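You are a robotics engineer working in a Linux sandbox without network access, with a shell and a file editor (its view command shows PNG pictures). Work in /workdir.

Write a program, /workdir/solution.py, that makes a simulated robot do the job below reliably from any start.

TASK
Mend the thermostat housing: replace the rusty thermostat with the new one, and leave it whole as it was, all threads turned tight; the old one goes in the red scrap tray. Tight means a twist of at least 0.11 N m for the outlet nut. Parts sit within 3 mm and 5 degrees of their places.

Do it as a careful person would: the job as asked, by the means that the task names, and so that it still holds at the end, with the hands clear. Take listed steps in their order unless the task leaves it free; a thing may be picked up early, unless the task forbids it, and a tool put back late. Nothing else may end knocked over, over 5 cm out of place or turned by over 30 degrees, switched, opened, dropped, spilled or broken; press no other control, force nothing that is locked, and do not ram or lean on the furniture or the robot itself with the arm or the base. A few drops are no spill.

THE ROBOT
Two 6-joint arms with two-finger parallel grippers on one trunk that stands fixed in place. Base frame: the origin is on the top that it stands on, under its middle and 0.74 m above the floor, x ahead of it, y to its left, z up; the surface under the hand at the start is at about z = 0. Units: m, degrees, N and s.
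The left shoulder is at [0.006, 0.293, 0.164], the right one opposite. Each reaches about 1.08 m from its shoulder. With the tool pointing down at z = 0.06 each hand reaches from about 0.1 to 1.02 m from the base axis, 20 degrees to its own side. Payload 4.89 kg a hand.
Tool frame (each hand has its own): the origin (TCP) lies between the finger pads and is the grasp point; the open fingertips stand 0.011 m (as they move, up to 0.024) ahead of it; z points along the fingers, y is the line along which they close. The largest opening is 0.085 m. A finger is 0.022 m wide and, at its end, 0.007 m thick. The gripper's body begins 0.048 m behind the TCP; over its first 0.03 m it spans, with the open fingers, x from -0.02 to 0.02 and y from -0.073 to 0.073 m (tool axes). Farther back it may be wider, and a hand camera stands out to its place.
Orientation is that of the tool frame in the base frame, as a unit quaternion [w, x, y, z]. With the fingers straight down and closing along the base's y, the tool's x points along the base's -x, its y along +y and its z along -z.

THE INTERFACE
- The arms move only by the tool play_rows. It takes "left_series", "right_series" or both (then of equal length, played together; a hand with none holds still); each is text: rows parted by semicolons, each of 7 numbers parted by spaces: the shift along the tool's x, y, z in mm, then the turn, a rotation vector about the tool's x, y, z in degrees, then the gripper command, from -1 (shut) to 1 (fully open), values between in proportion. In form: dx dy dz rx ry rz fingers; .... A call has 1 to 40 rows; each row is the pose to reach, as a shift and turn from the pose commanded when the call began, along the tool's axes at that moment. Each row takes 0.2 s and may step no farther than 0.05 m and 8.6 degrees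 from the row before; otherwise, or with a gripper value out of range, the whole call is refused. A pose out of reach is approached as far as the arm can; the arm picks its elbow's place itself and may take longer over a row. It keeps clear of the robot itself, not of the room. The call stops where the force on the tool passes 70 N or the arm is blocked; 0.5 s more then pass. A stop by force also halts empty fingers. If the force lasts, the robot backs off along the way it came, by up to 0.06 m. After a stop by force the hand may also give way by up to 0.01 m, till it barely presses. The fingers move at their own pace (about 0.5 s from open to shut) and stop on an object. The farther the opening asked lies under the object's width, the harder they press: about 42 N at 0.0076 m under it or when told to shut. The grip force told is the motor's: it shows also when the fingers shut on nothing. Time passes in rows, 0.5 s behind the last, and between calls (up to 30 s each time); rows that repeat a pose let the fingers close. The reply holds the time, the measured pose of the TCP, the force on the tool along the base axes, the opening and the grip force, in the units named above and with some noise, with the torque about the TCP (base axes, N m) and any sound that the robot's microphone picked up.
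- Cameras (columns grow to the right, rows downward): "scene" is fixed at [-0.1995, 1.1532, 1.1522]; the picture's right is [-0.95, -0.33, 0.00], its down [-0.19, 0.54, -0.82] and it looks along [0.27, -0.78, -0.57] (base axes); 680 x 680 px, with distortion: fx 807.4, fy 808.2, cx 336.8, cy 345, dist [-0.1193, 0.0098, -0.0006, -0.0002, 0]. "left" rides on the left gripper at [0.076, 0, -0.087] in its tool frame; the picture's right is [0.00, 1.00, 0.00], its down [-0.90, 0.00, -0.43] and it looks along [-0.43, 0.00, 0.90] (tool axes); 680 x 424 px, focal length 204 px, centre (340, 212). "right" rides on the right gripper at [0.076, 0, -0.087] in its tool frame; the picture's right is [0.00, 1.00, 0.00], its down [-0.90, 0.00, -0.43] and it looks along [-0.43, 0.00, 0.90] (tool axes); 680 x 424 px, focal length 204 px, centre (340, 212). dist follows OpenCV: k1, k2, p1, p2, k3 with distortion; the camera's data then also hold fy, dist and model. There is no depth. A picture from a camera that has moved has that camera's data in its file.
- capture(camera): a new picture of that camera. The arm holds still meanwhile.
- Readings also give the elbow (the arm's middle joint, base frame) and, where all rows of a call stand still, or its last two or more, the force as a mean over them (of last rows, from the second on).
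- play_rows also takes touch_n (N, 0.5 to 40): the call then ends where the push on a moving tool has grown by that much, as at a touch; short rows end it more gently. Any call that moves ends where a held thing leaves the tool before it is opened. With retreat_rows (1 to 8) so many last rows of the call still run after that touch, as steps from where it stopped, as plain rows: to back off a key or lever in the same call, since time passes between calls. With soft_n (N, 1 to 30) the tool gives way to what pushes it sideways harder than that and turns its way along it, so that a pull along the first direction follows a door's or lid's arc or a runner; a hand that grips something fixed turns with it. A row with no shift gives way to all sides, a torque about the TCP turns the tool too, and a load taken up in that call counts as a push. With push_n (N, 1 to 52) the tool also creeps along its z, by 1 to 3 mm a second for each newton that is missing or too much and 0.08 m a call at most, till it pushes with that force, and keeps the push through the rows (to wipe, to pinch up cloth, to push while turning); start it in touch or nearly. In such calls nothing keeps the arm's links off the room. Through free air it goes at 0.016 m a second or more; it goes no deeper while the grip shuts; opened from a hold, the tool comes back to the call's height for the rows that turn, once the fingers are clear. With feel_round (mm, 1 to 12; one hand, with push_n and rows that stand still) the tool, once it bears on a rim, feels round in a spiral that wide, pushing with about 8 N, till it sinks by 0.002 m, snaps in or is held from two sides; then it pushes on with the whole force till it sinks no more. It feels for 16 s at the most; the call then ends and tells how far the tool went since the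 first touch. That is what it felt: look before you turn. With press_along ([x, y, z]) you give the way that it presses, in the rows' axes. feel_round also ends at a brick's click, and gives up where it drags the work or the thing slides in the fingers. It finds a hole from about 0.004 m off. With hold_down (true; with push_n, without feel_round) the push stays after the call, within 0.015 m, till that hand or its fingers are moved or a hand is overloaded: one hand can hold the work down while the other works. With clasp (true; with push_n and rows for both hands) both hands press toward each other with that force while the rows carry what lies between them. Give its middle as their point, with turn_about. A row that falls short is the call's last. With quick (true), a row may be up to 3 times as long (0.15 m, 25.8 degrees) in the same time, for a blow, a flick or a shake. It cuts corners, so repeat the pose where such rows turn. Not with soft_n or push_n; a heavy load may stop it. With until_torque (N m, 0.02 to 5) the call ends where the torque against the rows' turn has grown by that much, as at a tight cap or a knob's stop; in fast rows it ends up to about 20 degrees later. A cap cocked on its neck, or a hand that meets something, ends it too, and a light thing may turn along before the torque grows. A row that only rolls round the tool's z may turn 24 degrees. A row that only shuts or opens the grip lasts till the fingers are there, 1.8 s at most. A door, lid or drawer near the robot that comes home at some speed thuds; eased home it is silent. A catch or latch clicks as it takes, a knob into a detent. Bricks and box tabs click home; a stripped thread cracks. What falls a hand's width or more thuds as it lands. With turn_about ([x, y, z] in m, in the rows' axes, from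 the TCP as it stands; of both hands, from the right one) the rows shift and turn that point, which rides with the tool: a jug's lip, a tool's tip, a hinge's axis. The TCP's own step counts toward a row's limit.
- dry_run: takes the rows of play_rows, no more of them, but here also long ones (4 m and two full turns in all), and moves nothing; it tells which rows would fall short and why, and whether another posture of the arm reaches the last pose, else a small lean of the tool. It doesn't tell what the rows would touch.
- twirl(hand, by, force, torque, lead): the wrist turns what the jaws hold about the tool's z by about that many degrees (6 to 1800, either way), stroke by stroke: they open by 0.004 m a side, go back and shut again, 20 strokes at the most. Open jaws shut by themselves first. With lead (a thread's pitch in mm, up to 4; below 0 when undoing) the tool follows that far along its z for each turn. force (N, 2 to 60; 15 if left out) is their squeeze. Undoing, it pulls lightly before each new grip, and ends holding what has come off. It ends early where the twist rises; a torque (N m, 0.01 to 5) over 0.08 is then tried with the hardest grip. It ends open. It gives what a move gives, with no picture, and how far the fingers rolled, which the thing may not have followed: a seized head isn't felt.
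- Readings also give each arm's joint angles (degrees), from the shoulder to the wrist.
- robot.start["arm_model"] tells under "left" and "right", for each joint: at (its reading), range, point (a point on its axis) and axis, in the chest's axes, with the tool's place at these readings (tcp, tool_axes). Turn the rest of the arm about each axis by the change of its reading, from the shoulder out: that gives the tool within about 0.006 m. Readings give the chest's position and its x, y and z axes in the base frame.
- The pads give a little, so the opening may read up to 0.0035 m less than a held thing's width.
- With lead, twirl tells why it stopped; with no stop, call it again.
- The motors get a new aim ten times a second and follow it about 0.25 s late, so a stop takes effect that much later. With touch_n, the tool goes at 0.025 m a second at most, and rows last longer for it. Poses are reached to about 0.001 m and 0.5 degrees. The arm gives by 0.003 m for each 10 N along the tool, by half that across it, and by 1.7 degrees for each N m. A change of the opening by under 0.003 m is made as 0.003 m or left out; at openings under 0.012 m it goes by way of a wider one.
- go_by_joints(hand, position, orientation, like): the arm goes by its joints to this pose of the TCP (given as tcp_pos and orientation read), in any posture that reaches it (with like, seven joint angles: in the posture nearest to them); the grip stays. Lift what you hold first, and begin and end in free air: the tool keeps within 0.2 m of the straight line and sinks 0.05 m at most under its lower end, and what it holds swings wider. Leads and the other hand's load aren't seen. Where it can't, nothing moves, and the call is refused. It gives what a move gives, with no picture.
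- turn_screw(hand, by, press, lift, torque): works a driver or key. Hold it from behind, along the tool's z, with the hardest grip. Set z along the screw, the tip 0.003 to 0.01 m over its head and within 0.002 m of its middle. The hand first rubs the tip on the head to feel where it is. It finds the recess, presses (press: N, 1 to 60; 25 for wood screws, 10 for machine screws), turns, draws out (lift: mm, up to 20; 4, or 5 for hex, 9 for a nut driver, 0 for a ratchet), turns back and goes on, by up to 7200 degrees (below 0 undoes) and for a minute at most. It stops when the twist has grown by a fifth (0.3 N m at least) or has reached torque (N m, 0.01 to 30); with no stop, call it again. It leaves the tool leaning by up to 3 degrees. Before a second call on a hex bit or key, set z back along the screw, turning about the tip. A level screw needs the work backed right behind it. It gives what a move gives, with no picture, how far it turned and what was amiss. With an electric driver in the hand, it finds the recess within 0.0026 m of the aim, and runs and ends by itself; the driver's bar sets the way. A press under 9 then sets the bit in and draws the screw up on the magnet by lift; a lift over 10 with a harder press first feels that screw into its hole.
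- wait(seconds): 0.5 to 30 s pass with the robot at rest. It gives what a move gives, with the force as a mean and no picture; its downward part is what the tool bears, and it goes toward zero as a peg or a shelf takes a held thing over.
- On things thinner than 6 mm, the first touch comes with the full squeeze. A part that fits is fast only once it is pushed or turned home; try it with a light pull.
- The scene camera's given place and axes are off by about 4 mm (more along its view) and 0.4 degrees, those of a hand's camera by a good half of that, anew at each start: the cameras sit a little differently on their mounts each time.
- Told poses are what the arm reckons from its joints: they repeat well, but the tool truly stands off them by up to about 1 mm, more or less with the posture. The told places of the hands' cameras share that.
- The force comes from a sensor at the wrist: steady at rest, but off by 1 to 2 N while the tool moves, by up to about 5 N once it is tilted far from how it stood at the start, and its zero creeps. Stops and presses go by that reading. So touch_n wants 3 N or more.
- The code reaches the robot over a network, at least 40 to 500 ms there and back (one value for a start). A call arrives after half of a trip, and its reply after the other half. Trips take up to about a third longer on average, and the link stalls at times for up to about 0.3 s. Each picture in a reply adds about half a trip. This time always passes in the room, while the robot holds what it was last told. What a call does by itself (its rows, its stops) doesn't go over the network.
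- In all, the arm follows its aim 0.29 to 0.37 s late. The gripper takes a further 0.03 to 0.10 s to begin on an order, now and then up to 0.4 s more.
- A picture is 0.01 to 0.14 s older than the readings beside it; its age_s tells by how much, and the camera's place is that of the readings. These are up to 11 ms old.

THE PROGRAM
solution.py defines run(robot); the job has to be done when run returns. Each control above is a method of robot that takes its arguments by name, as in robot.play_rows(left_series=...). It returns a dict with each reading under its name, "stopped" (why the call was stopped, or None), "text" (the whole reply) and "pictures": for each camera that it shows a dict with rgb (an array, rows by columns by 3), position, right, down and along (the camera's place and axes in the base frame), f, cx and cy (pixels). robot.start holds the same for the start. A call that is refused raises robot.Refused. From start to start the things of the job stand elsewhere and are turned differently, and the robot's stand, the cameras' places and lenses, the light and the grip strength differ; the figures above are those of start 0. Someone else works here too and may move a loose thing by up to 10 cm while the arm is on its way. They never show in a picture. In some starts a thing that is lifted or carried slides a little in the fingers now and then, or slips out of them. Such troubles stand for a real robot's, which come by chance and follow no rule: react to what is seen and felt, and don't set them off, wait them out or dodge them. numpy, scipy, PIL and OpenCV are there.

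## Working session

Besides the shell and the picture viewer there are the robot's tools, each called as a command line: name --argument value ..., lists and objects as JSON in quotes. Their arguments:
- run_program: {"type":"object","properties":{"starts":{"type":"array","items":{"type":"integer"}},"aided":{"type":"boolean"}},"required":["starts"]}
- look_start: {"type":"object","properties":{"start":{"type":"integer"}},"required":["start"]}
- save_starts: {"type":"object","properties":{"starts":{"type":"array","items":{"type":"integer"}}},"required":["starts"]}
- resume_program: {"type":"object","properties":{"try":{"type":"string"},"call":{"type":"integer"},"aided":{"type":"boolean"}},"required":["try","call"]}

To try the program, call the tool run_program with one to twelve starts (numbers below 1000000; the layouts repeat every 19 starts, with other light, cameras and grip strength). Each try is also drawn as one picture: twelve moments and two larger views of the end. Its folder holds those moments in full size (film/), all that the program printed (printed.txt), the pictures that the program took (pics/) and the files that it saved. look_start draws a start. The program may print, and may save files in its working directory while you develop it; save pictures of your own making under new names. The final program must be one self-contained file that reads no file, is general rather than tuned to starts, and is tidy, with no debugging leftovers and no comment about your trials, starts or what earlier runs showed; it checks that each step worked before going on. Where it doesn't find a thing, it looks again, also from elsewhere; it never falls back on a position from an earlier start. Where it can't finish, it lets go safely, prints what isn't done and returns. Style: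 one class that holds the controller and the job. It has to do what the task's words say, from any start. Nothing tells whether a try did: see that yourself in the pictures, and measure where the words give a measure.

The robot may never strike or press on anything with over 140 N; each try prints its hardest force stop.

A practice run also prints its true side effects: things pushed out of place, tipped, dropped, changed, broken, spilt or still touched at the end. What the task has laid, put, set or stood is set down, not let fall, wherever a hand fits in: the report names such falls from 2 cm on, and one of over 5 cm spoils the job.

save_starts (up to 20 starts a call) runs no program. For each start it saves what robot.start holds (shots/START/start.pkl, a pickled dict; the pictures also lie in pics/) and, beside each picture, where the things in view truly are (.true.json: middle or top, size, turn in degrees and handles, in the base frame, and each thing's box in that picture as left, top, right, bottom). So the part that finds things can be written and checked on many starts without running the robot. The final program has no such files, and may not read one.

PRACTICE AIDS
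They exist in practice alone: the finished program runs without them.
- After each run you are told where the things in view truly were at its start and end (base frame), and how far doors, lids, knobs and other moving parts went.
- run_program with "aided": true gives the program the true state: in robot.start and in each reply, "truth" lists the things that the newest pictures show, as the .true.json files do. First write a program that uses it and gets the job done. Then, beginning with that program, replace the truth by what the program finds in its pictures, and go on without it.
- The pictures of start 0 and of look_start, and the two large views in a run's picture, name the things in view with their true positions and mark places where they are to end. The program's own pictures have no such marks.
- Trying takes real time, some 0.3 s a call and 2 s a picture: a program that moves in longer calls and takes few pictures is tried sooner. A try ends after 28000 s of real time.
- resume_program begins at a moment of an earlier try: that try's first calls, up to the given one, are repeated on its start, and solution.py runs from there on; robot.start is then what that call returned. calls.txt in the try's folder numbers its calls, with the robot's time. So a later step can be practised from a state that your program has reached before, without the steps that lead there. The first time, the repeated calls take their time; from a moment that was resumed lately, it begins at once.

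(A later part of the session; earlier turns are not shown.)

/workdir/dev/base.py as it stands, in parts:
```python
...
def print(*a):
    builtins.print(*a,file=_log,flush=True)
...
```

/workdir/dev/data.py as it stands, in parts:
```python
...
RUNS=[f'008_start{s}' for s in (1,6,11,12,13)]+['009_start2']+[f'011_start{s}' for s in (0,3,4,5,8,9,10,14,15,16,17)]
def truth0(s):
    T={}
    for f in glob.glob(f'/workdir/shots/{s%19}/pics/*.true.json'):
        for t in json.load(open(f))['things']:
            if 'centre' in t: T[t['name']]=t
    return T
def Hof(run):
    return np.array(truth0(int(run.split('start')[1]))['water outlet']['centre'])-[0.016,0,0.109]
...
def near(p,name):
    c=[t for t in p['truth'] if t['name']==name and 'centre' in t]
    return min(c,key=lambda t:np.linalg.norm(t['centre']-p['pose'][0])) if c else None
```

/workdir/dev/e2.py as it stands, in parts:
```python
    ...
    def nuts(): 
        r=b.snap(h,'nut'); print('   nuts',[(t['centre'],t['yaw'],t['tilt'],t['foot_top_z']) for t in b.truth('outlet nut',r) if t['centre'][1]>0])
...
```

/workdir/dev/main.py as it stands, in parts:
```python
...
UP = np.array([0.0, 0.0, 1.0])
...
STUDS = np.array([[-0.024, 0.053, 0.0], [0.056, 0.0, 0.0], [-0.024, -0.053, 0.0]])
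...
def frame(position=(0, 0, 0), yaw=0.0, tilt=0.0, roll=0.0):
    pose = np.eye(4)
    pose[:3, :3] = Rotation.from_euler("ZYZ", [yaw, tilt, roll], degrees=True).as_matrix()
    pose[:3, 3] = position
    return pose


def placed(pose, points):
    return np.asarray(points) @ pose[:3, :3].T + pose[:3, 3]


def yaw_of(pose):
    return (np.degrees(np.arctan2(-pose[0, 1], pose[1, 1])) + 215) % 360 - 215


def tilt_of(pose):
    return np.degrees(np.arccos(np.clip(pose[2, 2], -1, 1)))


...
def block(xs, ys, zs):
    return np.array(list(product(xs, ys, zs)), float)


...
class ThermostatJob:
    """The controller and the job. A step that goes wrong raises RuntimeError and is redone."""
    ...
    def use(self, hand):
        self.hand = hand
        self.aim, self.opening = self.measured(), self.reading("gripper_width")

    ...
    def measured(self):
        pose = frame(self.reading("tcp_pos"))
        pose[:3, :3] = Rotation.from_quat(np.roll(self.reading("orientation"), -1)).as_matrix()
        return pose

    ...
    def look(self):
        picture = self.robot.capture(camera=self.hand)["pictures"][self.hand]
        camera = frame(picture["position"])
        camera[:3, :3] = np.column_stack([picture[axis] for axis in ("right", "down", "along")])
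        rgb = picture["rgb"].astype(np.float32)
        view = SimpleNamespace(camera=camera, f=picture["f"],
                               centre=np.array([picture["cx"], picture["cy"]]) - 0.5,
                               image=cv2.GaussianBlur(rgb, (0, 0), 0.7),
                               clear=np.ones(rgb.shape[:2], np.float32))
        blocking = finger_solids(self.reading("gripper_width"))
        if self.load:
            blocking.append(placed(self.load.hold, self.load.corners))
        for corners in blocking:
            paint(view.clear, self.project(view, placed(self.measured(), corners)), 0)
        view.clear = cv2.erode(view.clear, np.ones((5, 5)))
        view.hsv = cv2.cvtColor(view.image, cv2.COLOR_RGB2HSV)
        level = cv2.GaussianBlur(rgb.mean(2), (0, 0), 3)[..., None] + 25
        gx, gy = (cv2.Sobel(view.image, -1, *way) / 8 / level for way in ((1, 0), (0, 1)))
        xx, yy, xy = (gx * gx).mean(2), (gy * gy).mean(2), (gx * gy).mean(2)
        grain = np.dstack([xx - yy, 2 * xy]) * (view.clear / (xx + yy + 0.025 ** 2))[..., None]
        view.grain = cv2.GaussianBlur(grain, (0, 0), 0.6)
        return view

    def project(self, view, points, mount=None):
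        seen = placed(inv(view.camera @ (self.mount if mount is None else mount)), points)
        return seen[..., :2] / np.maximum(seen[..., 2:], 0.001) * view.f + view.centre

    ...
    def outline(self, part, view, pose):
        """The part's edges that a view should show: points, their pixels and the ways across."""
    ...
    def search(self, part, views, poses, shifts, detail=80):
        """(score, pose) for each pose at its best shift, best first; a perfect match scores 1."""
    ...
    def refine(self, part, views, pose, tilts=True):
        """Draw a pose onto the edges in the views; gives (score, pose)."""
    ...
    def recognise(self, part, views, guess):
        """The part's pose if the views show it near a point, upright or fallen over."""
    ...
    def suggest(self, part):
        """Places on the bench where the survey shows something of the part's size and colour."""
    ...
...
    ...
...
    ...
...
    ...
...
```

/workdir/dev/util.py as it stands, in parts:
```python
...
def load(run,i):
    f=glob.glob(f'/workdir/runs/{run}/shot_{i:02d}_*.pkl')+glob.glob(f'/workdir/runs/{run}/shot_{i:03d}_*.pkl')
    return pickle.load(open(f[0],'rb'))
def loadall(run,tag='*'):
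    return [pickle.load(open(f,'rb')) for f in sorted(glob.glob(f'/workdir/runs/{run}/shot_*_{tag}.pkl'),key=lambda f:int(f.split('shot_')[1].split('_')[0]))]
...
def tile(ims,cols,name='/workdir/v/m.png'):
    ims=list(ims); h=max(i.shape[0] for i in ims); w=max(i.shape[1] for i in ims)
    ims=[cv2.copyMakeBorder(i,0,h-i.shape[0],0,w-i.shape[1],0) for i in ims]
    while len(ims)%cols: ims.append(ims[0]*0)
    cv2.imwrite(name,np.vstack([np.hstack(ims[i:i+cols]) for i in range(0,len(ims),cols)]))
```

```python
            self.views.append(self.look())
        self.carve()

    def carve(self):
        """A column over the bench ends where some view sees past it to something lower."""
        self.clutter = np.full(PLAN.shape[:2], 0.27, np.float32)
        for view in self.views:
            middle = self.project(view, PLAN[distances((0.3, 0.05)) < 0.3])
            view.bench = np.median(sample(view.hsv[..., 2], middle))
            plain = ((norm(cv2.blur(view.grain, (3, 3)), axis=2) < 0.3) & (view.hsv[..., 1] < 0.36)
                     & (view.hsv[..., 2] < 1.9 * view.bench) & (view.clear > 0))
            labels = ndimage.label(ndimage.binary_opening(plain, np.ones((3, 3))))[0]
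            counts = np.bincount(sample(np.float32(labels), np.rint(middle)).astype(int))
            view.ceiling = 1 - 0.948 * self.coloured(view, (RED[1], BRASS[1], 0.2))
            view.ceiling[self.coloured(view, RED) > 0] = 0.028
            if self.housing is not None:
                for corners in self.known_solids():
                    paint(view.ceiling, self.project(view, corners), 0.028)
            view.ceiling[view.clear == 0] = 1
            view.ceiling[labels == 1 + np.argmax(np.r_[counts[1:], 0])] = 0
            for height in np.r_[0:0.06:0.006, 0.06:0.27:0.015]:
                tall = self.clutter > height
                pixels = np.rint(self.project(view, PLAN[tall] + UP * height))
                free = 1 - sample(1 - view.ceiling, pixels) <= height
                self.clutter[tall] = np.where(free, height, self.clutter[tall])
        self.chart()

    def known_solids(self):
        solids = [placed(self.housing, corners) for corners in housing_solids()]
        if self.outlet.pose is self.outlet.seat:
            solids += [placed(self.outlet.pose, corners) for corners in self.outlet.solids]
        return solids

    def chart(self):
        """The heights that the hand keeps above: clutter, housing and robot, with a margin."""
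        heights = self.clutter.copy()
        for corners in self.known_solids() if self.housing is not None else ():
            layer = np.zeros_like(heights)
            paint(layer, np.column_stack(cells(corners)[::-1]), corners[:, 2].max())
            heights = np.maximum(heights, layer)
        for middle, radius in ((self.bases[0], 0.085), (self.bases[1], 0.085), ((0, 0), 0.06)):
            heights[distances(middle) < radius] = 0.2
        heights = cv2.dilate(heights, cv2.getStructuringElement(cv2.MORPH_ELLIPSE, (7, 7)))
        self.heights = heights + 0.006 * (heights > 0)

    def inspect(self, part, guess):
        """Look at a place closely from three sides; the part's pose if it is there."""
        views = []
        for yaw in sorted((50, -45, -140), reverse=bool(self.stance[3] > -45)):
            for lean in (0, -25, 25):
                stance = stance_of(tool(np.r_[guess + UP * part.height, yaw, lean])
                                   @ frame(-UP * (0.045 + part.radius / 2)))
                extra = max(0, self.lowest(stance, OPEN) - stance[2])
                if extra < 0.09 and self.reachable(stance + RISE * extra):
                    self.fly(stance + RISE * extra, OPEN)
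                    views.append(self.look())
                    break
        if views:
            score, pose = self.recognise(part, views, guess)
            if score > 0.4:
                return pose
        return None

    def locate(self, part):
        """Find a part where it was last, else wherever a survey shows something like it."""
        for shift in (None, 0.0, -0.07, 0.07):
            if shift is not None:
                self.survey(shift)
            guesses = list(self.suggest(part)[:4])
            if part.pose is not None:
                last = part.pose[:3, 3]
                guesses.sort(key=lambda guess: norm(guess - last))
                if part.seat is not None and norm((last - part.seat[:3, 3])[:2]) < 0.03:
                    guesses.insert(0, part.seat[:3, 3])
                elif shift is None and all(norm(guess - last) > 0.01 for guess in guesses):
                    guesses.insert(1, last)
            for guess in guesses[:1] if shift is None else guesses:
                pose = self.inspect(part, guess)
                if pose is not None:
                    part.pose = pose
                    return
        raise RuntimeError(f"the {part.name} isn't to be seen")

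    def spot_housing(self):
        """The rough pose of the outlet on the housing, from the round mouth of its neck."""
        found = []
        mouth = turned((0.0131, 0), (0.0162, 0), sides=12)
        top = UP * (GASKET_SEAT + self.outlet.height)
        for view in self.views:
            pixels = self.project(view, PLAN[..., None, :] + top + mouth)
            x, y = np.moveaxis(pixels - self.project(view, PLAN[..., None, :] + top), -1, 0)
            grain = sample(cv2.GaussianBlur(view.grain, (0, 0), 1), pixels)
            score = ((grain[..., 0] * (x * x - y * y) + grain[..., 1] * 2 * x * y)
                     / (x * x + y * y + 1e-9)).mean(-1)
            peaks = score == ndimage.maximum_filter(score, 5)
            span = (-0.002, 0, 0.002)
            for place in PLAN[peaks][np.argsort(-score[peaks])[:3]]:
                poses = [frame(place + UP * GASKET_SEAT, yaw) for yaw in range(-180, 180, 3)]
                found += self.search(self.outlet, [view], poses, block(span, span, [0]))[:1]
        return max(found, key=lambda result: result[0])

    def calibrate(self, views, pose):
        """Solve for the outlet's pose and the camera's place on the hand together."""
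        span, amounts = np.linspace(-0.014, 0.014, 29), np.zeros(9)
        poses = [self.search(self.outlet, [view], [pose], block(span, span, [0]))[0][1]
                 for view in views]
        poses = [self.refine(self.outlet, [view], seen, False)[1] for view, seen in zip(views, poses)]

        def unpack(x):
            return pose @ frame([0.02 * x[0], 0.02 * x[1], 0], 10 * x[2]), nudge(0.004 * x[3:])

        for scale in (5, 0.5, 0.4):
            matches = [self.match(self.outlet, view, seen, 1.5) for view, seen in zip(views, poses)]
            amounts = least_squares(lambda x: np.r_[x, self.misfit(
                views, matches, unpack(x)[0], scale, unpack(x)[1])], amounts, max_nfev=30).x
            solved, self.mount = unpack(amounts)
            poses = [solved] * len(views)
        return self.search(self.outlet, views, poses[:1], np.zeros((1, 3)), detail=1000)[0]

    def gasket_clings(self):
        """Whether the gasket's blue tab shows under the outlet in the hand."""
        view = self.look()
        tab = block(np.linspace(-0.055, -0.043, 5), np.linspace(-0.008, 0.008, 5), [0.003])
        pixels = self.project(view, placed(self.measured() @ self.outlet.hold, tab))
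        return sample(self.coloured(view, (*BLUE[:2], 0.25)), pixels).mean() > 0.5

    # ---- Handling ----

    def take(self, part, stances, width, opening):
        """Shut the fingers on a part, from the best of some stances that is clear and in reach."""
        pose, part.pose = part.pose, part.pose.copy()
        if pose[2, 3] < 0.03:
            middle = placed(pose, UP * part.height / 2)
            self.clutter[distances(middle) < 1.2 * part.radius + 0.016] = 0
        self.chart()

        def overlap(stance):
            return max(0, self.lowest(stance, opening) - stance[2] - 0.008)

        for stance in sorted(stances, key=lambda s: overlap(s) + 1e-4 * abs(s[4])
                             + 1e-6 * abs(s[3] + 30)):
            if self.reachable(stance):
                break
        else:
            raise RuntimeError(f"the hand can't get at the {part.name}")
        if overlap(stance) > 0.03:
            raise RuntimeError(f"there is no room for the hand round the {part.name}")
        top = placed(pose, part.corners)[:, 2].max() + fingertip(opening) + 0.008
        self.fly(stance + RISE * (top - stance[2]), opening)
        if self.creep(stance[2]) and self.stance[2] > stance[2] + 0.003:
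            raise RuntimeError(f"the fingers met something over the {part.name}")
        part.hold = inv(self.measured()) @ pose
        if abs(self.grip(0) - width) > 0.0025:
            raise RuntimeError(f"the fingers missed the {part.name}")
        self.load, self.release_lean = part, stance[4]

    def pick_up(self, part):
        """Take a part that stands upright by its grasp, and draw it up out of any seat."""
        upright = frame(placed(part.pose, part.grasp), yaw_of(part.pose))
        stances = [stance_of(upright @ tool([0, 0, 0.011 * abs(np.sin(np.radians(lean))), yaw, lean])
                             @ frame(-UP * fingertip(part.width)))
                   for lean in (0, -15, 15, -25, 25) for yaw in part.grasp_yaws]
        part.pose = upright @ frame(-np.array(part.grasp))
        self.take(part, stances, part.width, part.opening)
        part.hold[1, 3] -= placed(part.hold, part.grasp)[1]
        if part is not self.outlet:
            skew = (self.stance[3] - yaw_of(upright) + 15) % 30 - 15
            part.hold = part.hold @ frame(part.grasp, skew) @ frame(-np.array(part.grasp))
        if self.creep(self.stance[2] + (0.036 if part.pose[2, 3] > 0.03 else 0.01), 35):
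            raise RuntimeError(f"the {part.name} doesn't come up")

    def pick_up_fallen(self, part):
        """Take a fallen part across its rim, so that leaning the hand will stand it up."""
        x, y, z = part.pose[:3, 2]
        headings = range(0, 360, 45) if z < -0.95 else [np.degrees(np.arctan2(y, x))]
        rim = placed(part.pose, UP * part.rim)
        back = fingertip(2 * part.radius) - 0.42 * part.radius
        stances = [stance_of(tool([*rim, heading + yaw, lean]) @ frame(-UP * back))
                   for heading in headings for yaw, lean in ((180, 16), (0, -20), (180, 1), (0, -1))]
        self.take(part, stances, 2 * part.radius, 2 * part.radius + 0.012)
        lean = self.release_lean
        self.release_lean = np.clip(lean - np.sign(lean) * tilt_of(part.pose), -55, 45)
        self.creep(self.stance[2] + 0.01, 20)

    def landing(self, place, yaw):
        """The stance in which the load, or else a fingertip, just touches down at a place."""
        part, turn = self.load, tool([0, 0, 0, yaw, self.release_lean])
        corners = np.vstack([placed(part.hold, part.corners), finger_solids(part.width)[1]])
        middle = placed(turn @ part.hold, UP * part.height / 2)
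        return np.r_[place - [*middle[:2], placed(turn, corners)[:, 2].min()], yaw, self.release_lean]

    def free_spot(self):
        """A landing on bare bench, with room for the hand and a short, clear way there."""
        part, here = self.load, self.stance
        room = ndimage.distance_transform_edt(self.heights == 0) * CELL - part.radius
        usable = (room > 0.015) & (abs(distances(self.bases[0]) - 0.56) < 0.23) & (PLAN[..., 0] > 0.14)
        places, room = PLAN[::4, ::4][usable[::4, ::4]], room[::4, ::4][usable[::4, ::4]]
        crossed = self.heights[cells(np.linspace(here[:3], places, 30))].mean(0)
        cost = norm((places - here[:3])[:, :2], axis=1) * (1 + 30 * crossed) - 4 * np.minimum(room, 0.05)
        for place in places[np.argsort(cost)]:
            for yaw in sorted(range(-150, 91, 30), key=lambda yaw: abs(yaw - here[3] / 2)):
                stance = self.landing(place, yaw)
                outward = place[:2] - self.bases[0]
                if (tool(stance)[:2, 2] @ outward / norm(outward) < 0.35
                        and self.lowest(stance, OPEN) < stance[2] + 0.002 and self.reachable(stance)):
                    return stance
        raise RuntimeError(f"there is no free place for the {part.name}")

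    def set_down(self, stance):
        self.fly(stance + RISE * 0.055)
        if not self.creep(stance[2] - 0.008) or self.stance[2] > stance[2] + 0.012:
            raise RuntimeError(f"the {self.load.name} didn't touch down where it should")
        self.release(stance)

    def release(self, stance):
        """Let go of the load, which stands where this stance puts it, and draw the hand off it."""
        part, self.load = self.load, None
        part.pose = tool(stance) @ part.hold
        self.grip(self.reading("gripper_width") + 0.014)
        top = placed(part.pose, part.corners)[:, 2].max()
        self.go(self.stance + RISE * max(0.01, top + 0.036 - self.stance[2]))
        near = distances(part.pose[:2, 3]) < part.radius
        self.clutter[near] = np.maximum(self.clutter[near], top)
        self.chart()

    def fetch(self, part):
        """Find a part and pick it up; one that leans or lies is first stood up on the bench."""
        for _ in range(6):
            self.locate(part)
            tilt = tilt_of(part.pose)
            if tilt < 30:
                self.pick_up(part)
            else:
                self.pick_up_fallen(part)
            if tilt < 7:
                return
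            self.set_down(self.free_spot())
            self.survey()
        raise RuntimeError(f"the {part.name} won't stand upright")

    def insert(self, part, depth):
        """Lower the load into its seat, press it home, let go and see that it sits right."""
        stances = [stance_of(part.seat @ frame(yaw=yaw) @ inv(part.hold))
                   for yaw in range(0, 360, part.symmetry)]
        stance = min(stances, key=lambda s: abs(s[3] + 35))
        self.fly(stance + RISE * (depth + 0.012))
        self.creep(stance[2] - 0.005, 6)
        if self.stance[2] > stance[2] + 0.002:
            self.press(10, feel_round=4)
        else:
            self.press(10)
        if self.stance[2] > stance[2] + 0.012:
            raise RuntimeError(f"the {part.name} doesn't go down into its place")
        self.release(stance)
        self.locate(part)
        error = inv(part.seat) @ part.pose
        skew = (yaw_of(error) + part.symmetry / 2) % part.symmetry - part.symmetry / 2
        if norm(error[:3, 3]) > 0.0028 or max(tilt_of(error), abs(skew)) > 4.5:
            raise RuntimeError(f"the {part.name} doesn't sit right")
        part.pose = part.seat

    # ---- Nuts ----

    def on_stud(self, nut, turn, lift=0.0, out=0.0):
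        """The stance on a nut. At turn 0 the finger links stand farthest from the outlet's neck."""
        x, y, _ = outward = (nut.seat - self.housing)[:3, 3] * [1, 1, 0]
        yaw = (np.degrees(np.arctan2(y, x)) + 100) % 180 - 100
        height = nut.grasp[2] + fingertip(nut.width) + LEAD * np.clip(nut.undone, 0, THREAD) + lift
        return np.r_[nut.seat[:3, 3] + UP * height + out * outward / norm(outward), yaw + turn, 0]

    def approach(self, nut, turn, opening=None):
        """Come in over a stud from outside, below the top of the outlet's neck."""
        lift = 0.022 - LEAD * np.clip(nut.undone, 0, THREAD)
        self.fly(self.on_stud(nut, 0, lift, out=0.02), opening)
        self.settle(self.on_stud(nut, turn, lift))

    def withdraw(self, nut):
        lift = 0.022 - LEAD * np.clip(nut.undone, 0, THREAD)
        if self.creep(self.on_stud(nut, 0, lift)[2], 8):
            raise RuntimeError(f"the hand is caught at the {nut.name}")
        self.go(self.on_stud(nut, 0, lift, out=0.02))

    def grip_flats(self, nut, turn, least):
        """Grip a nut on two flats, at a turn within 60 degrees above the least; gives that turn."""
        way, last = 1, None
        for _ in range(7):
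            turn = least + (turn - least) % 60
            if self.opening < nut.opening:
                self.grip(nut.opening)
            self.settle(self.on_stud(nut, turn))
            width = self.grip(0)
            if not 0.011 < width < 0.016:
                raise RuntimeError(f"the {nut.name} isn't on its stud")
            if width < 0.01355:
                return turn
            way *= -1 if last and width > last else 1
            turn += way * (30 - np.degrees(np.arccos(min(1, width / 0.015))))
            last = width
        raise RuntimeError(f"the flats of the {nut.name} aren't to be felt")

    def strokes(self, nut, way, count):
        """Turn a nut by a flat for each stroke; way 1 undoes it. They end at the turn 30 * way."""
        path = []
        for _ in range(count):
            path += [(self.on_stud(nut, way * turn), 0.019) for turn in (29, 6, -17, -29, -30)]
            path += [(self.on_stud(nut, way * turn), 0.008) for turn in (-29, -6, 17, 29)]
            nut.undone += 60 * way
            path.append((self.on_stud(nut, way * 30), 0.008))
        for first in range(0, len(path), 40):
            self.play(path[first:first + 40])
            if self.reading("gripper_width") < 0.011:
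                raise RuntimeError(f"the {nut.name} isn't on its stud")

    def unscrew(self, nut):
        self.approach(nut, 0, nut.opening)
        if self.creep(self.on_stud(nut, 0)[2], 5) and self.stance[2] > self.on_stud(nut, 0, 0.003)[2]:
            raise RuntimeError(f"the fingers met something over the {nut.name}")
        turn = self.grip_flats(nut, yaw_of(self.housing) - self.stance[3], -38)
        self.go(self.on_stud(nut, 30))
        nut.undone += 30 - turn
        self.strokes(nut, 1, int(np.ceil((THREAD + 10 - nut.undone) / 60)))
        for _ in range(40):
            if self.resistance(0.003 * UP) < 3:
                break
            self.strokes(nut, 1, 1)
        else:
            raise RuntimeError(f"the {nut.name} doesn't come off")
        if self.reading("gripper_width") > 0.01355:
            self.grip_flats(nut, 0, -30)
        nut.hold = frame(UP * (nut.grasp[2] + fingertip(nut.width)), tilt=180)
        nut.pose, self.load, self.release_lean = nut.seat.copy(), nut, 0.0
        self.withdraw(nut)

    def start_thread(self, nut):
        """Set the nut in the hand on its stud and turn it till the thread holds it."""
        nut.undone = THREAD
        self.approach(nut, 30)
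        seated = self.on_stud(nut, 30)
        self.creep(seated[2] - 0.004)
        if self.stance[2] > seated[2] + 0.0012:
            self.press(8, feel_round=3)
        else:
            self.press(6)
        start = self.stance
        self.play([(start - [0, 0, 0, turn, 0], 0) for turn in (*range(8, 60, 8), 60, 60)], push_n=5)
        self.go(self.stance + 0.001 * RISE)
        if self.resistance(0.0015 * self.aim[:3, 1]) < 3:
            raise RuntimeError(f"the {nut.name} didn't go onto its stud")
        self.load, nut.pose = None, nut.seat
        self.grip(0.019)
        nut.undone -= 60
        self.settle(self.on_stud(nut, -30))

    def tighten(self, nut):
        """Turn a nut on till it resists firmly, or the jaws begin to ride up its corners."""
        turn = 30
        for _ in range(45):
            self.grip(nut.opening)
            zero = self.twist()
            turn = self.grip_flats(nut, turn, -20)
            width, middle = self.reading("gripper_width"), self.on_stud(nut, 0)[3]
            if self.play([(self.on_stud(nut, on), 0) for on in np.linspace(turn, -30, 20)],
                         until_torque=0.1):
                turn, hardest = self.stance[3] - middle, 0
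                while turn > -42 and hardest < TIGHT:
                    turn -= 2.5
                    self.play([(self.on_stud(nut, turn), 0)] * 3)
                    hardest = max(hardest, self.twist() - zero)
                    if self.reading("gripper_width") > max(width + 0.0005, 0.0138):
                        break
                if hardest >= TIGHT or (hardest >= TIGHT_ENOUGH and turn > -42):
                    return
            else:
                turn = -30
            nut.undone -= 60
        raise RuntimeError(f"the {nut.name} doesn't come tight")

    # ---- The steps of the job ----

    def find_housing(self):
        for shift in (-0.07, 0.07, None):
            score, pose = self.spot_housing()
            if score > 0.35:
                break
            if shift is None:
                raise RuntimeError("the housing isn't to be seen")
            self.survey(shift)
        views, middle = [], pose[:3, 3] * [1, 1, 0]
        for stance in ([0.035, 0, 0.2, 0, -25.5], [0, 0, 0.18, 60, 0], [0, 0, 0.18, -50, 0],
                       [0, 0, 0.18, -150, 0]):
            self.housing = frame(middle, yaw_of(pose))
            self.outlet.pose = self.outlet.seat = pose
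            if not views:
                self.carve()
            self.fly(np.r_[middle, 0, 0] + stance)
            views.append(self.look())
        score, pose = self.calibrate(views, pose)
        if score < 0.45:
            self.housing, self.mount = None, np.eye(4)
            raise RuntimeError("the housing doesn't look as it should")
        self.housing = pose @ frame(-UP * GASKET_SEAT)
        self.outlet.seat, self.gasket.seat = pose, pose.copy()
        self.old.seat = self.new.seat = self.housing @ frame(UP * THERMOSTAT_SEAT, -90)
        for nut, stud in zip(self.nuts, STUDS):
            nut.seat = self.housing @ frame(stud + UP * NUT_SEAT)
        for part in (self.outlet, self.gasket, self.old, *self.nuts):
            part.pose = part.seat

    def remove_nut(self, nut):
        if nut.pose is not nut.seat:
            self.locate(nut)
        if norm((nut.pose - nut.seat)[:2, 3]) < 0.003 and nut.pose[2, 3] > GASKET_SEAT:
            self.unscrew(nut)
        else:
            self.fetch(nut)
        self.set_down(self.free_spot())

    def remove_outlet(self):
        if self.outlet.pose is self.outlet.seat:
            self.pick_up(self.outlet)
        else:
            self.fetch(self.outlet)
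        source = self.outlet.pose
        landing = self.free_spot()
        self.fly(landing + RISE * 0.055)
        if not self.gasket.loose and not self.gasket_clings():
            self.gasket.loose, self.gasket.pose = True, source
        self.set_down(landing)

    def remove_gasket(self):
        self.fetch(self.gasket)
        self.set_down(self.free_spot())

    def scrap_old(self):
        self.locate(self.tray)
        self.fetch(self.old)
        floor = self.tray.pose[:3, 3] * [1, 1, 0] + 0.004 * UP
        stances = sorted((self.landing(floor, yaw) for yaw in range(-150, 91, 30)),
                         key=lambda s: max(0, self.lowest(s, 0.03) - s[2] - 0.04) + 1e-5 * abs(s[3] + 80))
        landing = next((stance for stance in stances if self.reachable(stance)), None)
        if landing is None:
            raise RuntimeError("the scrap tray is out of reach")
        self.fly(landing + RISE * 0.075)
        if self.refine(self.tray, [self.look()], self.tray.pose, False)[0] < 0.35:
            raise RuntimeError("the scrap tray isn't where it was")
        self.set_down(landing)
        self.locate(self.old)
        if norm(self.old.pose[:2, 3] - floor[:2]) > 0.03:
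            raise RuntimeError("the rusty thermostat isn't in the scrap tray")

    def fit_new(self):
        self.fetch(self.new)
        self.insert(self.new, GASKET_SEAT - THERMOSTAT_SEAT)

    def fit_outlet(self):
        if self.gasket.loose and self.gasket.pose is not self.gasket.seat:
            self.fetch(self.gasket)
            self.insert(self.gasket, 0.022)
        self.fetch(self.outlet)
        self.go(self.stance + RISE * 0.04)
        if not self.gasket.loose and not self.gasket_clings():
            self.gasket.loose, self.gasket.pose = True, self.outlet.pose
            raise RuntimeError("the gasket has come off the outlet")
        self.insert(self.outlet, 0.022)

    def fit_nut(self, nut):
        if nut.pose is nut.seat:
            self.approach(nut, -30, nut.opening)
            self.creep(self.on_stud(nut, -30)[2], 5)
        else:
            self.fetch(nut)
            self.start_thread(nut)
        self.strokes(nut, -1, int(nut.undone - 120) // 60)
        if self.resistance(0.002 * UP) < 3:
            raise RuntimeError(f"the thread doesn't hold the {nut.name}")
        self.tighten(nut)
        self.grip(nut.opening)
        self.withdraw(nut)

    def free_hand(self):
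        """After a trouble: lift the hand clear, and set down on the bench what it still holds."""
        self.state = self.robot.wait(seconds=1)
        if not self.load:
            self.grip(min(OPEN, self.reading("gripper_width") + 0.008))
        self.creep(self.stance[2] + 0.04, 30)
        if self.load:
            self.survey()
            self.set_down(self.free_spot())

    def attempt(self, step, *parts):
        """Do a step, from a fresh look at the bench; True once it has worked."""
        for tries in range(5):
            try:
                if tries:
                    self.free_hand()
                self.survey()
                step(*parts)
                return True
            except (RuntimeError, self.robot.Refused) as trouble:
                print(f"Trouble: {trouble}")
        return False

    def run(self):
        self.use("right")
        self.go(np.array([0.4, -0.6, 0.45, 0, 0]))
        self.use("left")
        steps = [("find the housing", self.find_housing),
                 *((f"take off the {nut.name}", self.remove_nut, nut) for nut in self.nuts),
                 ("take off the outlet", self.remove_outlet),
                 ("take off the gasket", self.remove_gasket),
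                 ("put the rusty thermostat in the scrap tray", self.scrap_old),
                 ("fit the new thermostat", self.fit_new),
                 ("put the gasket and the outlet back", self.fit_outlet),
                 *((f"screw the {nut.name} on tight", self.fit_nut, nut) for nut in self.nuts)]
        while steps and ((steps[0][1] == self.remove_gasket and not self.gasket.loose)
                         or self.attempt(*steps[0][1:])):
            steps.pop(0)
        try:
            self.free_hand()
            self.go(self.stance + RISE * max(0, 0.3 - self.stance[2]))
        except (RuntimeError, self.robot.Refused) as trouble:
            print(f"Trouble: {trouble}")
        print("Not done: " + "; ".join(step[0] for step in steps) if steps else "The job is done.")


def run(robot):
    ThermostatJob(robot).run()
```

```text
New file created successfully at /workdir/dev/main.py
```

```bash
cd /workdir && cat > dev/off.py <<'E'
import sys; sys.path.insert(0,'/workdir/dev')
import time,pickle,glob,os,json
from util import load,loadall,tile
from main import *
import main
from data import RUNS,Hof,truth0,near
S0=pickle.load(open('/workdir/shots/0/start.pkl','rb'))
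class Fake:
    start=S0
    def capture(s,camera): return {'pictures':{camera:s.p}}
def job():
    j=ThermostatJob(Fake()); j.use('left'); return j
def see(j,p):
    j.robot.p=p; q=Rotation.from_matrix(p['pose'][1]).as_quat()
    j.state={'left_tcp_pos':p['pose'][0],'left_orientation':np.roll(q,1),'left_gripper_width':p['w']}; j.aim=j.measured()
    return j.look()
def ready(r):
    j=job(); f=f'/workdir/runs/{r}/cal2.npy'
    if not os.path.exists(f):
        s,pose=j.calibrate([see(j,load(r,i)) for i in range(1,5)],frame(Hof(r)+UP*0.068)); np.save(f,[pose,j.mount])
    pose,j.mount=np.load(f); j.housing=pose@frame(-UP*0.068); j.outlet.pose=j.outlet.seat=pose
    for n,s in zip(j.nuts,STUDS): n.pose=n.seat=j.housing@frame(s+UP*0.08)
    return j
def crop(j,v,P,hw,S,part=None,pose=None,gam=0.75):
    c=j.project(v,np.array(P,float)).round().astype(int)
    im=cv2.resize(cv2.getRectSubPix(v.image[...,::-1].astype(np.uint8),(2*hw+1,2*hw+1),tuple(map(float,c))),None,fx=S,fy=S,interpolation=cv2.INTER_CUBIC)
    im=(255*(im/255.)**gam).astype(np.uint8)
    if pose is not None:
        for a in j.outline(part,v,pose)[1]: cv2.circle(im,tuple(((a-c+hw+0.5)*S-0.5).round().astype(int).tolist()),1,(0,0,255),-1)
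    return np.ascontiguousarray(im[::-1,::-1])
def hmap(h): return np.ascontiguousarray(cv2.applyColorMap((np.sqrt(np.clip(h/0.27,0,1))*255).astype(np.uint8),cv2.COLORMAP_TURBO)[::-1,::-1])
E
cat > dev/t4.py <<'E'
from off import *
E=[]
for r in RUNS+['013_start7','013_start18']:
    j=job(); t0=time.time(); j.views=[see(j,load(r,0))]; s0,pose=j.spot_housing(); t1=time.time(); e0=(pose[:2,3]-Hof(r)[:2])*1000
    s,pose=j.calibrate([see(j,load(r,i)) for i in range(1,5)],pose); e=(pose[:2,3]-Hof(r)[:2])*1000; E.append(np.r_[e,yaw_of(pose),j.mount[:3,3]*1000])
    print(r,round(s0,2),e0.round(),round(t1-t0,1),'|',round(s,2),E[-1].round(1),round(time.time()-t1,1))
print(np.mean(E,0),np.std(E,0))
E
cd dev && python t4.py
```

```text
008_start1 0.74 [0. 0.] 0.5 | 0.74 [ 0.8 -0.6 -0.1 -0.6  0.9 -2.1] 0.4
008_start6 0.79 [-4.  2.] 0.4 | 0.74 [-0.2 -0.2 -0.  -1.5  1.3 -0.6] 0.4
008_start11 0.62 [ 0. -4.] 0.4 | 0.72 [ 0.1 -0.1  0.2  3.7  1.1 -1.1] 0.4
008_start12 0.68 [-8. -2.] 0.5 | 0.71 [-0.1  0.  -0.   0.6  3.5  2.4] 0.3
008_start13 0.71 [-4.  0.] 0.4 | 0.74 [-0.2 -0.  -0.2  0.3  2.   0.8] 0.3
009_start2 0.74 [-2.  2.] 0.4 | 0.74 [-0.   0.1 -0.1 -0.4  0.4  2.1] 0.4
011_start0 0.75 [-4. -2.] 0.5 | 0.73 [-0.2  0.1  0.2  2.   3.2  0.8] 0.4
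011_start3 0.63 [-4.  0.] 0.4 | 0.7 [-0.2 -0.2 -0.1  0.6  2.3  3.1] 0.3
011_start4 0.75 [-2. -4.] 0.4 | 0.77 [ 0.2 -0.6  0.   1.6  0.6 -0.1] 0.3
011_start5 0.67 [ 0. -4.] 0.5 | 0.76 [-0.1  0.   0.1  2.   2.5 -6.6] 0.4
011_start8 0.71 [-4.  0.] 0.4 | 0.73 [-0.  -0.2 -0.   0.2  1.5  3.4] 0.3
011_start9 0.72 [-4.  0.] 0.4 | 0.73 [ 0.2 -0.1  0.2  0.1  2.6  6.3] 0.4
011_start10 0.73 [-2.  2.] 0.5 | 0.74 [-0.4 -0.3 -0.1 -0.9  0.4  3.4] 0.4
011_start14 0.73 [-2. -2.] 0.4 | 0.76 [-0.5  0.2 -0.2  2.   1.1 -0. ] 0.4
011_start15 0.7 [-2.  2.] 0.4 | 0.75 [ 0.3  0.1  0.2 -2.9 -0.7  4.2] 0.3
011_start16 0.72 [-6.  0.] 0.5 | 0.75 [-0.4  0.  -0.   1.3  2.6  2.1] 0.3
011_start17 0.72 [-6.  0.] 0.4 | 0.75 [-0.8  0.1  0.   0.8  4.5 -1.8] 0.3
013_start7 0.76 [-2. -2.] 0.4 | 0.72 [ 0.  -0.1  0.3  1.1  2.4 -1.3] 0.4
013_start18 0.78 [-4.  2.] 0.4 | 0.72 [ 0.2 -0.9  0.1 -3.2  3.   0.9] 0.4
[-0.0612 -0.1401  0.0317  0.3577  1.8412  0.8317] [0.3334 0.2763 0.1398 1.6654 1.2483 2.7806]
```

```bash
cd /workdir/dev && cat > t5.py <<'E'
from off import *
ims=[]
for r in ['013_start%d'%s for s in (3,7,14,15,18)]:
    j=ready(r); P=[p for p in loadall(r,'fall')]
    parts={'outlet nut':j.nuts[0],'water outlet':j.outlet,'rusty thermostat':j.old,'new thermostat':j.new}
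    for k in range(0,len(P),3):
        V=[see(j,p) for p in P[k:k+3]]; p=P[k]
        t=min([t for t in p['truth'] if t['name'] in parts],key=lambda t:norm((t['centre']-p['pose'][0])[:2])); part=parts[t['name']]
        c=np.array([*t['centre'][:2],0])
        if part is j.outlet: c-=placed(frame(yaw=t['yaw']+90),[0.016,0,0])
        t0=time.time(); s,pose=j.recognise(part,V,c+[0.004,-0.005,0]); dt=time.time()-t0
        rests=part.rests; alt=[]
        part.rests=(); up=j.recognise(part,V,c)[0]; part.rests=rests
        neg=j.recognise(j.nuts[0] if part is not j.nuts[0] else j.new,V,c)[0]
        mid=placed(pose,UP*part.height/2)
        print(r[9:],t['name'][:8],'s %.2f up %.2f neg %.2f'%(s,up,neg),((mid-c)[:2]*1000).round(1),'z %.1f'%(pose[2,3]*1000),'tilt %d/%d'%(tilt_of(pose),t['tilt']),'yaw %.1f'%((yaw_of(pose)-t['yaw']-(0 if 'therm' in t['name'] else 90)+part.symmetry/2)%part.symmetry-part.symmetry/2),'%.1fs'%dt)
        if t['tilt']>10: ims+=[crop(j,v,mid,18,4,part,pose) for v in V]
tile(ims,9)
E
python t5.py
```

```text
3 outlet n s 0.38 up 0.39 neg 0.06 [-0.   1.8] z 1.2 tilt 0/96 yaw 3.0 0.9s
3 outlet n s 0.65 up 0.64 neg 0.08 [0.5 0.1] z 0.3 tilt 0/0 yaw 2.1 0.9s
3 outlet n s 0.64 up 0.64 neg 0.07 [0.1 0.2] z 0.3 tilt 0/0 yaw 1.8 0.9s
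3 water ou s 0.78 up 0.78 neg 0.20 [0.3 0.4] z 0.1 tilt 0/0 yaw -0.2 0.7s
3 rusty th s 0.59 up 0.59 neg 0.17 [ 0.3 -0.2] z 1.1 tilt 0/0 yaw -0.1 4.2s
3 new ther s 0.61 up 0.61 neg 0.25 [ 0.1 -0.1] z 1.3 tilt 0/0 yaw -0.9 4.4s
7 outlet n s 0.40 up 0.31 neg 0.05 [-0.3  0. ] z 8.6 tilt 99/100 yaw -10.5 0.9s
7 outlet n s 0.64 up 0.64 neg 0.07 [-0.2  0.7] z -0.2 tilt 0/0 yaw 0.7 0.9s
7 outlet n s 0.59 up 0.59 neg 0.07 [ 0.4 -0.3] z -0.4 tilt 0/0 yaw 1.4 0.9s
7 water ou s 0.78 up 0.78 neg 0.21 [-0.  -0.4] z 0.1 tilt 0/0 yaw 0.6 0.6s
7 rusty th s 0.58 up 0.58 neg 0.18 [-0.2  0.1] z 0.8 tilt 0/0 yaw 0.0 4.0s
7 new ther s 0.58 up 0.59 neg 0.23 [ 0.3 -0.4] z 1.0 tilt 0/0 yaw 1.7 4.4s
14 outlet n s 0.68 up 0.35 neg 0.09 [-0.6  0.1] z 12.0 tilt 180/180 yaw 10.7 0.9s
14 outlet n s 0.35 up 0.27 neg 0.08 [-0.8  0.4] z 8.2 tilt 96/96 yaw -9.9 0.9s
14 outlet n s 0.36 up 0.30 neg 0.07 [-0.2 -0.1] z 9.1 tilt 98/92 yaw 9.0 0.9s
14 water ou s 0.79 up 0.79 neg 0.28 [-0.9  0.1] z 0.4 tilt 0/0 yaw -0.4 0.7s
14 rusty th s 0.51 up 0.51 neg 0.20 [-0.8  0.4] z 0.7 tilt 0/0 yaw -1.4 4.3s
15 outlet n s 0.61 up 0.62 neg 0.08 [-0.5  0.8] z 0.1 tilt 0/0 yaw 1.2 0.9s
15 outlet n s 0.61 up 0.61 neg 0.07 [-0.5  0.4] z 0.6 tilt 0/0 yaw -0.7 1.0s
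15 outlet n s 0.66 up 0.66 neg 0.09 [ 0.2 -0. ] z 0.2 tilt 0/0 yaw 1.5 0.9s
15 water ou s 0.79 up 0.79 neg 0.18 [-0.5  0.7] z 0.2 tilt 0/0 yaw -0.2 0.7s
15 rusty th s 0.58 up 0.58 neg 0.21 [-0.6  0.7] z 0.9 tilt 0/0 yaw 1.4 4.4s
15 new ther s 0.62 up 0.62 neg 0.23 [ 0.4 -0.4] z 0.5 tilt 1/0 yaw -1.6 4.2s
18 outlet n s 0.55 up 0.55 neg 0.10 [ 0.  -0.2] z -0.4 tilt 0/0 yaw 0.2 0.9s
18 water ou s 0.80 up 0.80 neg 0.20 [-0.3 -0.9] z -0.1 tilt 0/0 yaw 0.4 0.7s
```

View /workdir/v/m.png

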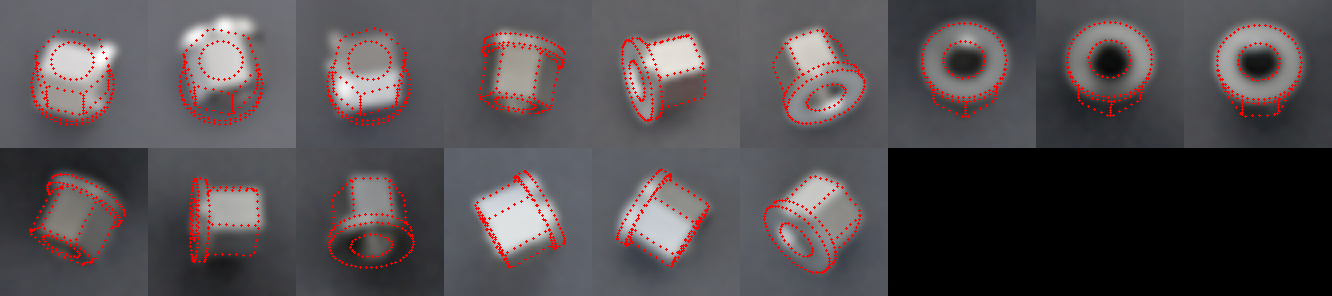

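```bash
cd /workdir/dev && cat > t6.py <<'E'
from off import *
src=open('main.py').read()
for eps,b0,b1 in ((0.025,0.7,0.6),(0.012,0.7,0.6),(0.015,0.5,0.3),(0.008,0.7,0.3)):
    g={}; exec(src.replace('0.025 ** 2','%f ** 2'%eps).replace('(0, 0), 0.7)','(0, 0), %f)'%b0).replace('(0, 0), 0.6)','(0, 0), %f)'%b1),g); ThermostatJob.look=g['ThermostatJob'].look
    print(eps,b0,b1,end=': ')
    for r in ['013_start%d'%s for s in (3,7,14,18)]:
        j=ready(r); P=[p for p in loadall(r,'fall')]; part=j.nuts[0]
        for k in range(0,len(P),3):
            p=P[k]; t=near(p,'outlet nut')
            if t is None or norm((t['centre']-p['pose'][0])[:2])>0.01: continue
            V=[see(j,p) for p in P[k:k+3]]; c=np.array([*t['centre'][:2],0]); out=[]
            for tilt,roll in ((0,0),(180,0),(96,0),(100,30)):
                rest = frame(tilt=tilt, roll=roll); rest[:2, 3] = -placed(rest, UP * part.height / 2)[:2]; rest[2, 3] = -placed(rest, part.corners)[:, 2].min()
                span = np.linspace(-0.006, 0.006, 11)
                found=j.search(part,V,[frame(c,y)@rest for y in range(0,360 if tilt%180 else 60,15)],block(span,span,[0]))
                out.append(max(j.refine(part,V,q,tilt%180>0)[0] for _,q in found[:3]))
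            print('%d(%d %d %d)'%(t['tilt'],100*out[0],100*out[1],100*max(out[2:])),end=' ')
    print()
E
python t6.py; cat > t7.py <<'E'
from off import *
ims=[]
for r in ['013_start%d'%s for s in (3,7,14,18,8,15)]:
    j=ready(r); P=[load(r,0)]+loadall(r,'fallhigh')[:3]
    j.views=[see(j,p) for p in P]; t0=time.time(); j.carve(); dt=time.time()-t0
    ims.append(hmap(j.heights)); v=j.views[0]
    ims.append(cv2.resize((v.image[...,::-1]*0.7+0.3*hmap(v.ceiling)[::-1,::-1]).astype(np.uint8)[::-1,::-1],(325,225)))
    T=truth0(int(r[9:]))
    print(r,round(dt,1),[(n,(j.suggest(p)[:4,:2]*1000).round().astype(int).tolist()) for n,p in (('new',j.new),('tray',j.tray))],T['new thermostat']['centre'][:2],T['red scrap tray']['centre'][:2] if 'red scrap tray' in T else '')
tile(ims,4)
E
python t7.py
```

```text
0.025 0.7 0.6: 96(39 29 32) 0(64 51 34) 0(64 50 32) 100(31 27 39) 0(63 52 31) 0(58 49 33) 180(34 67 30) 96(26 24 34) 92(29 35 36) 0(54 43 27) 
0.012 0.7 0.6: 96(43 32 33) 0(66 52 36) 0(66 52 35) 100(36 29 41) 0(65 54 33) 0(60 51 35) 180(37 69 32) 96(28 25 36) 92(34 38 38) 0(56 44 28) 
0.015 0.5 0.3: 96(42 32 36) 0(71 54 38) 0(71 53 36) 100(36 28 46) 0(71 56 33) 0(66 52 37) 180(37 71 32) 96(28 25 39) 92(32 35 41) 0(62 45 27) 
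0.008 0.7 0.3: 96(46 34 36) 0(71 56 39) 0(70 53 37) 100(40 32 45) 0(70 58 35) 0(65 54 39) 180(39 71 33) 96(31 28 39) 92(36 39 41) 0(60 48 31) 
013_start3 0.3 [('new', [[164, -20], [236, 180], [236, 252]]), ('tray', [[204, -228], [224, -328], [244, -324], [236, -236]])] [0.164, -0.017] [0.234, -0.282]
013_start7 0.3 [('new', [[380, 216], [280, 184], [280, 256], [660, -20]]), ('tray', [[312, -284], [328, -380], [-20, 592], [172, 696]])] [0.382, 0.218] [0.31, -0.337]
013_start14 0.3 [('new', [[168, 4], [280, 288], [280, 356]]), ('tray', [[204, -116], [232, -192], [-16, 696], [-52, 300]])] [0.169, 0.004] 
013_start18 0.3 [('new', [[140, 148], [224, 336], [220, 408]]), ('tray', [[160, -164], [148, -84]])] [0.145, 0.145] 
013_start8 0.3 [('new', [[220, 144], [280, 360], [280, 288], [628, 112]]), ('tray', [[344, -164], [296, -260], [32, 696], [164, 696]])] [0.223, 0.143] [0.32, -0.21]
013_start15 0.3 [('new', [[348, 136], [648, -20], [576, 52]]), ('tray', [[112, -164], [124, -60], [256, 696], [-92, 404]])] [0.347, 0.136] 
```

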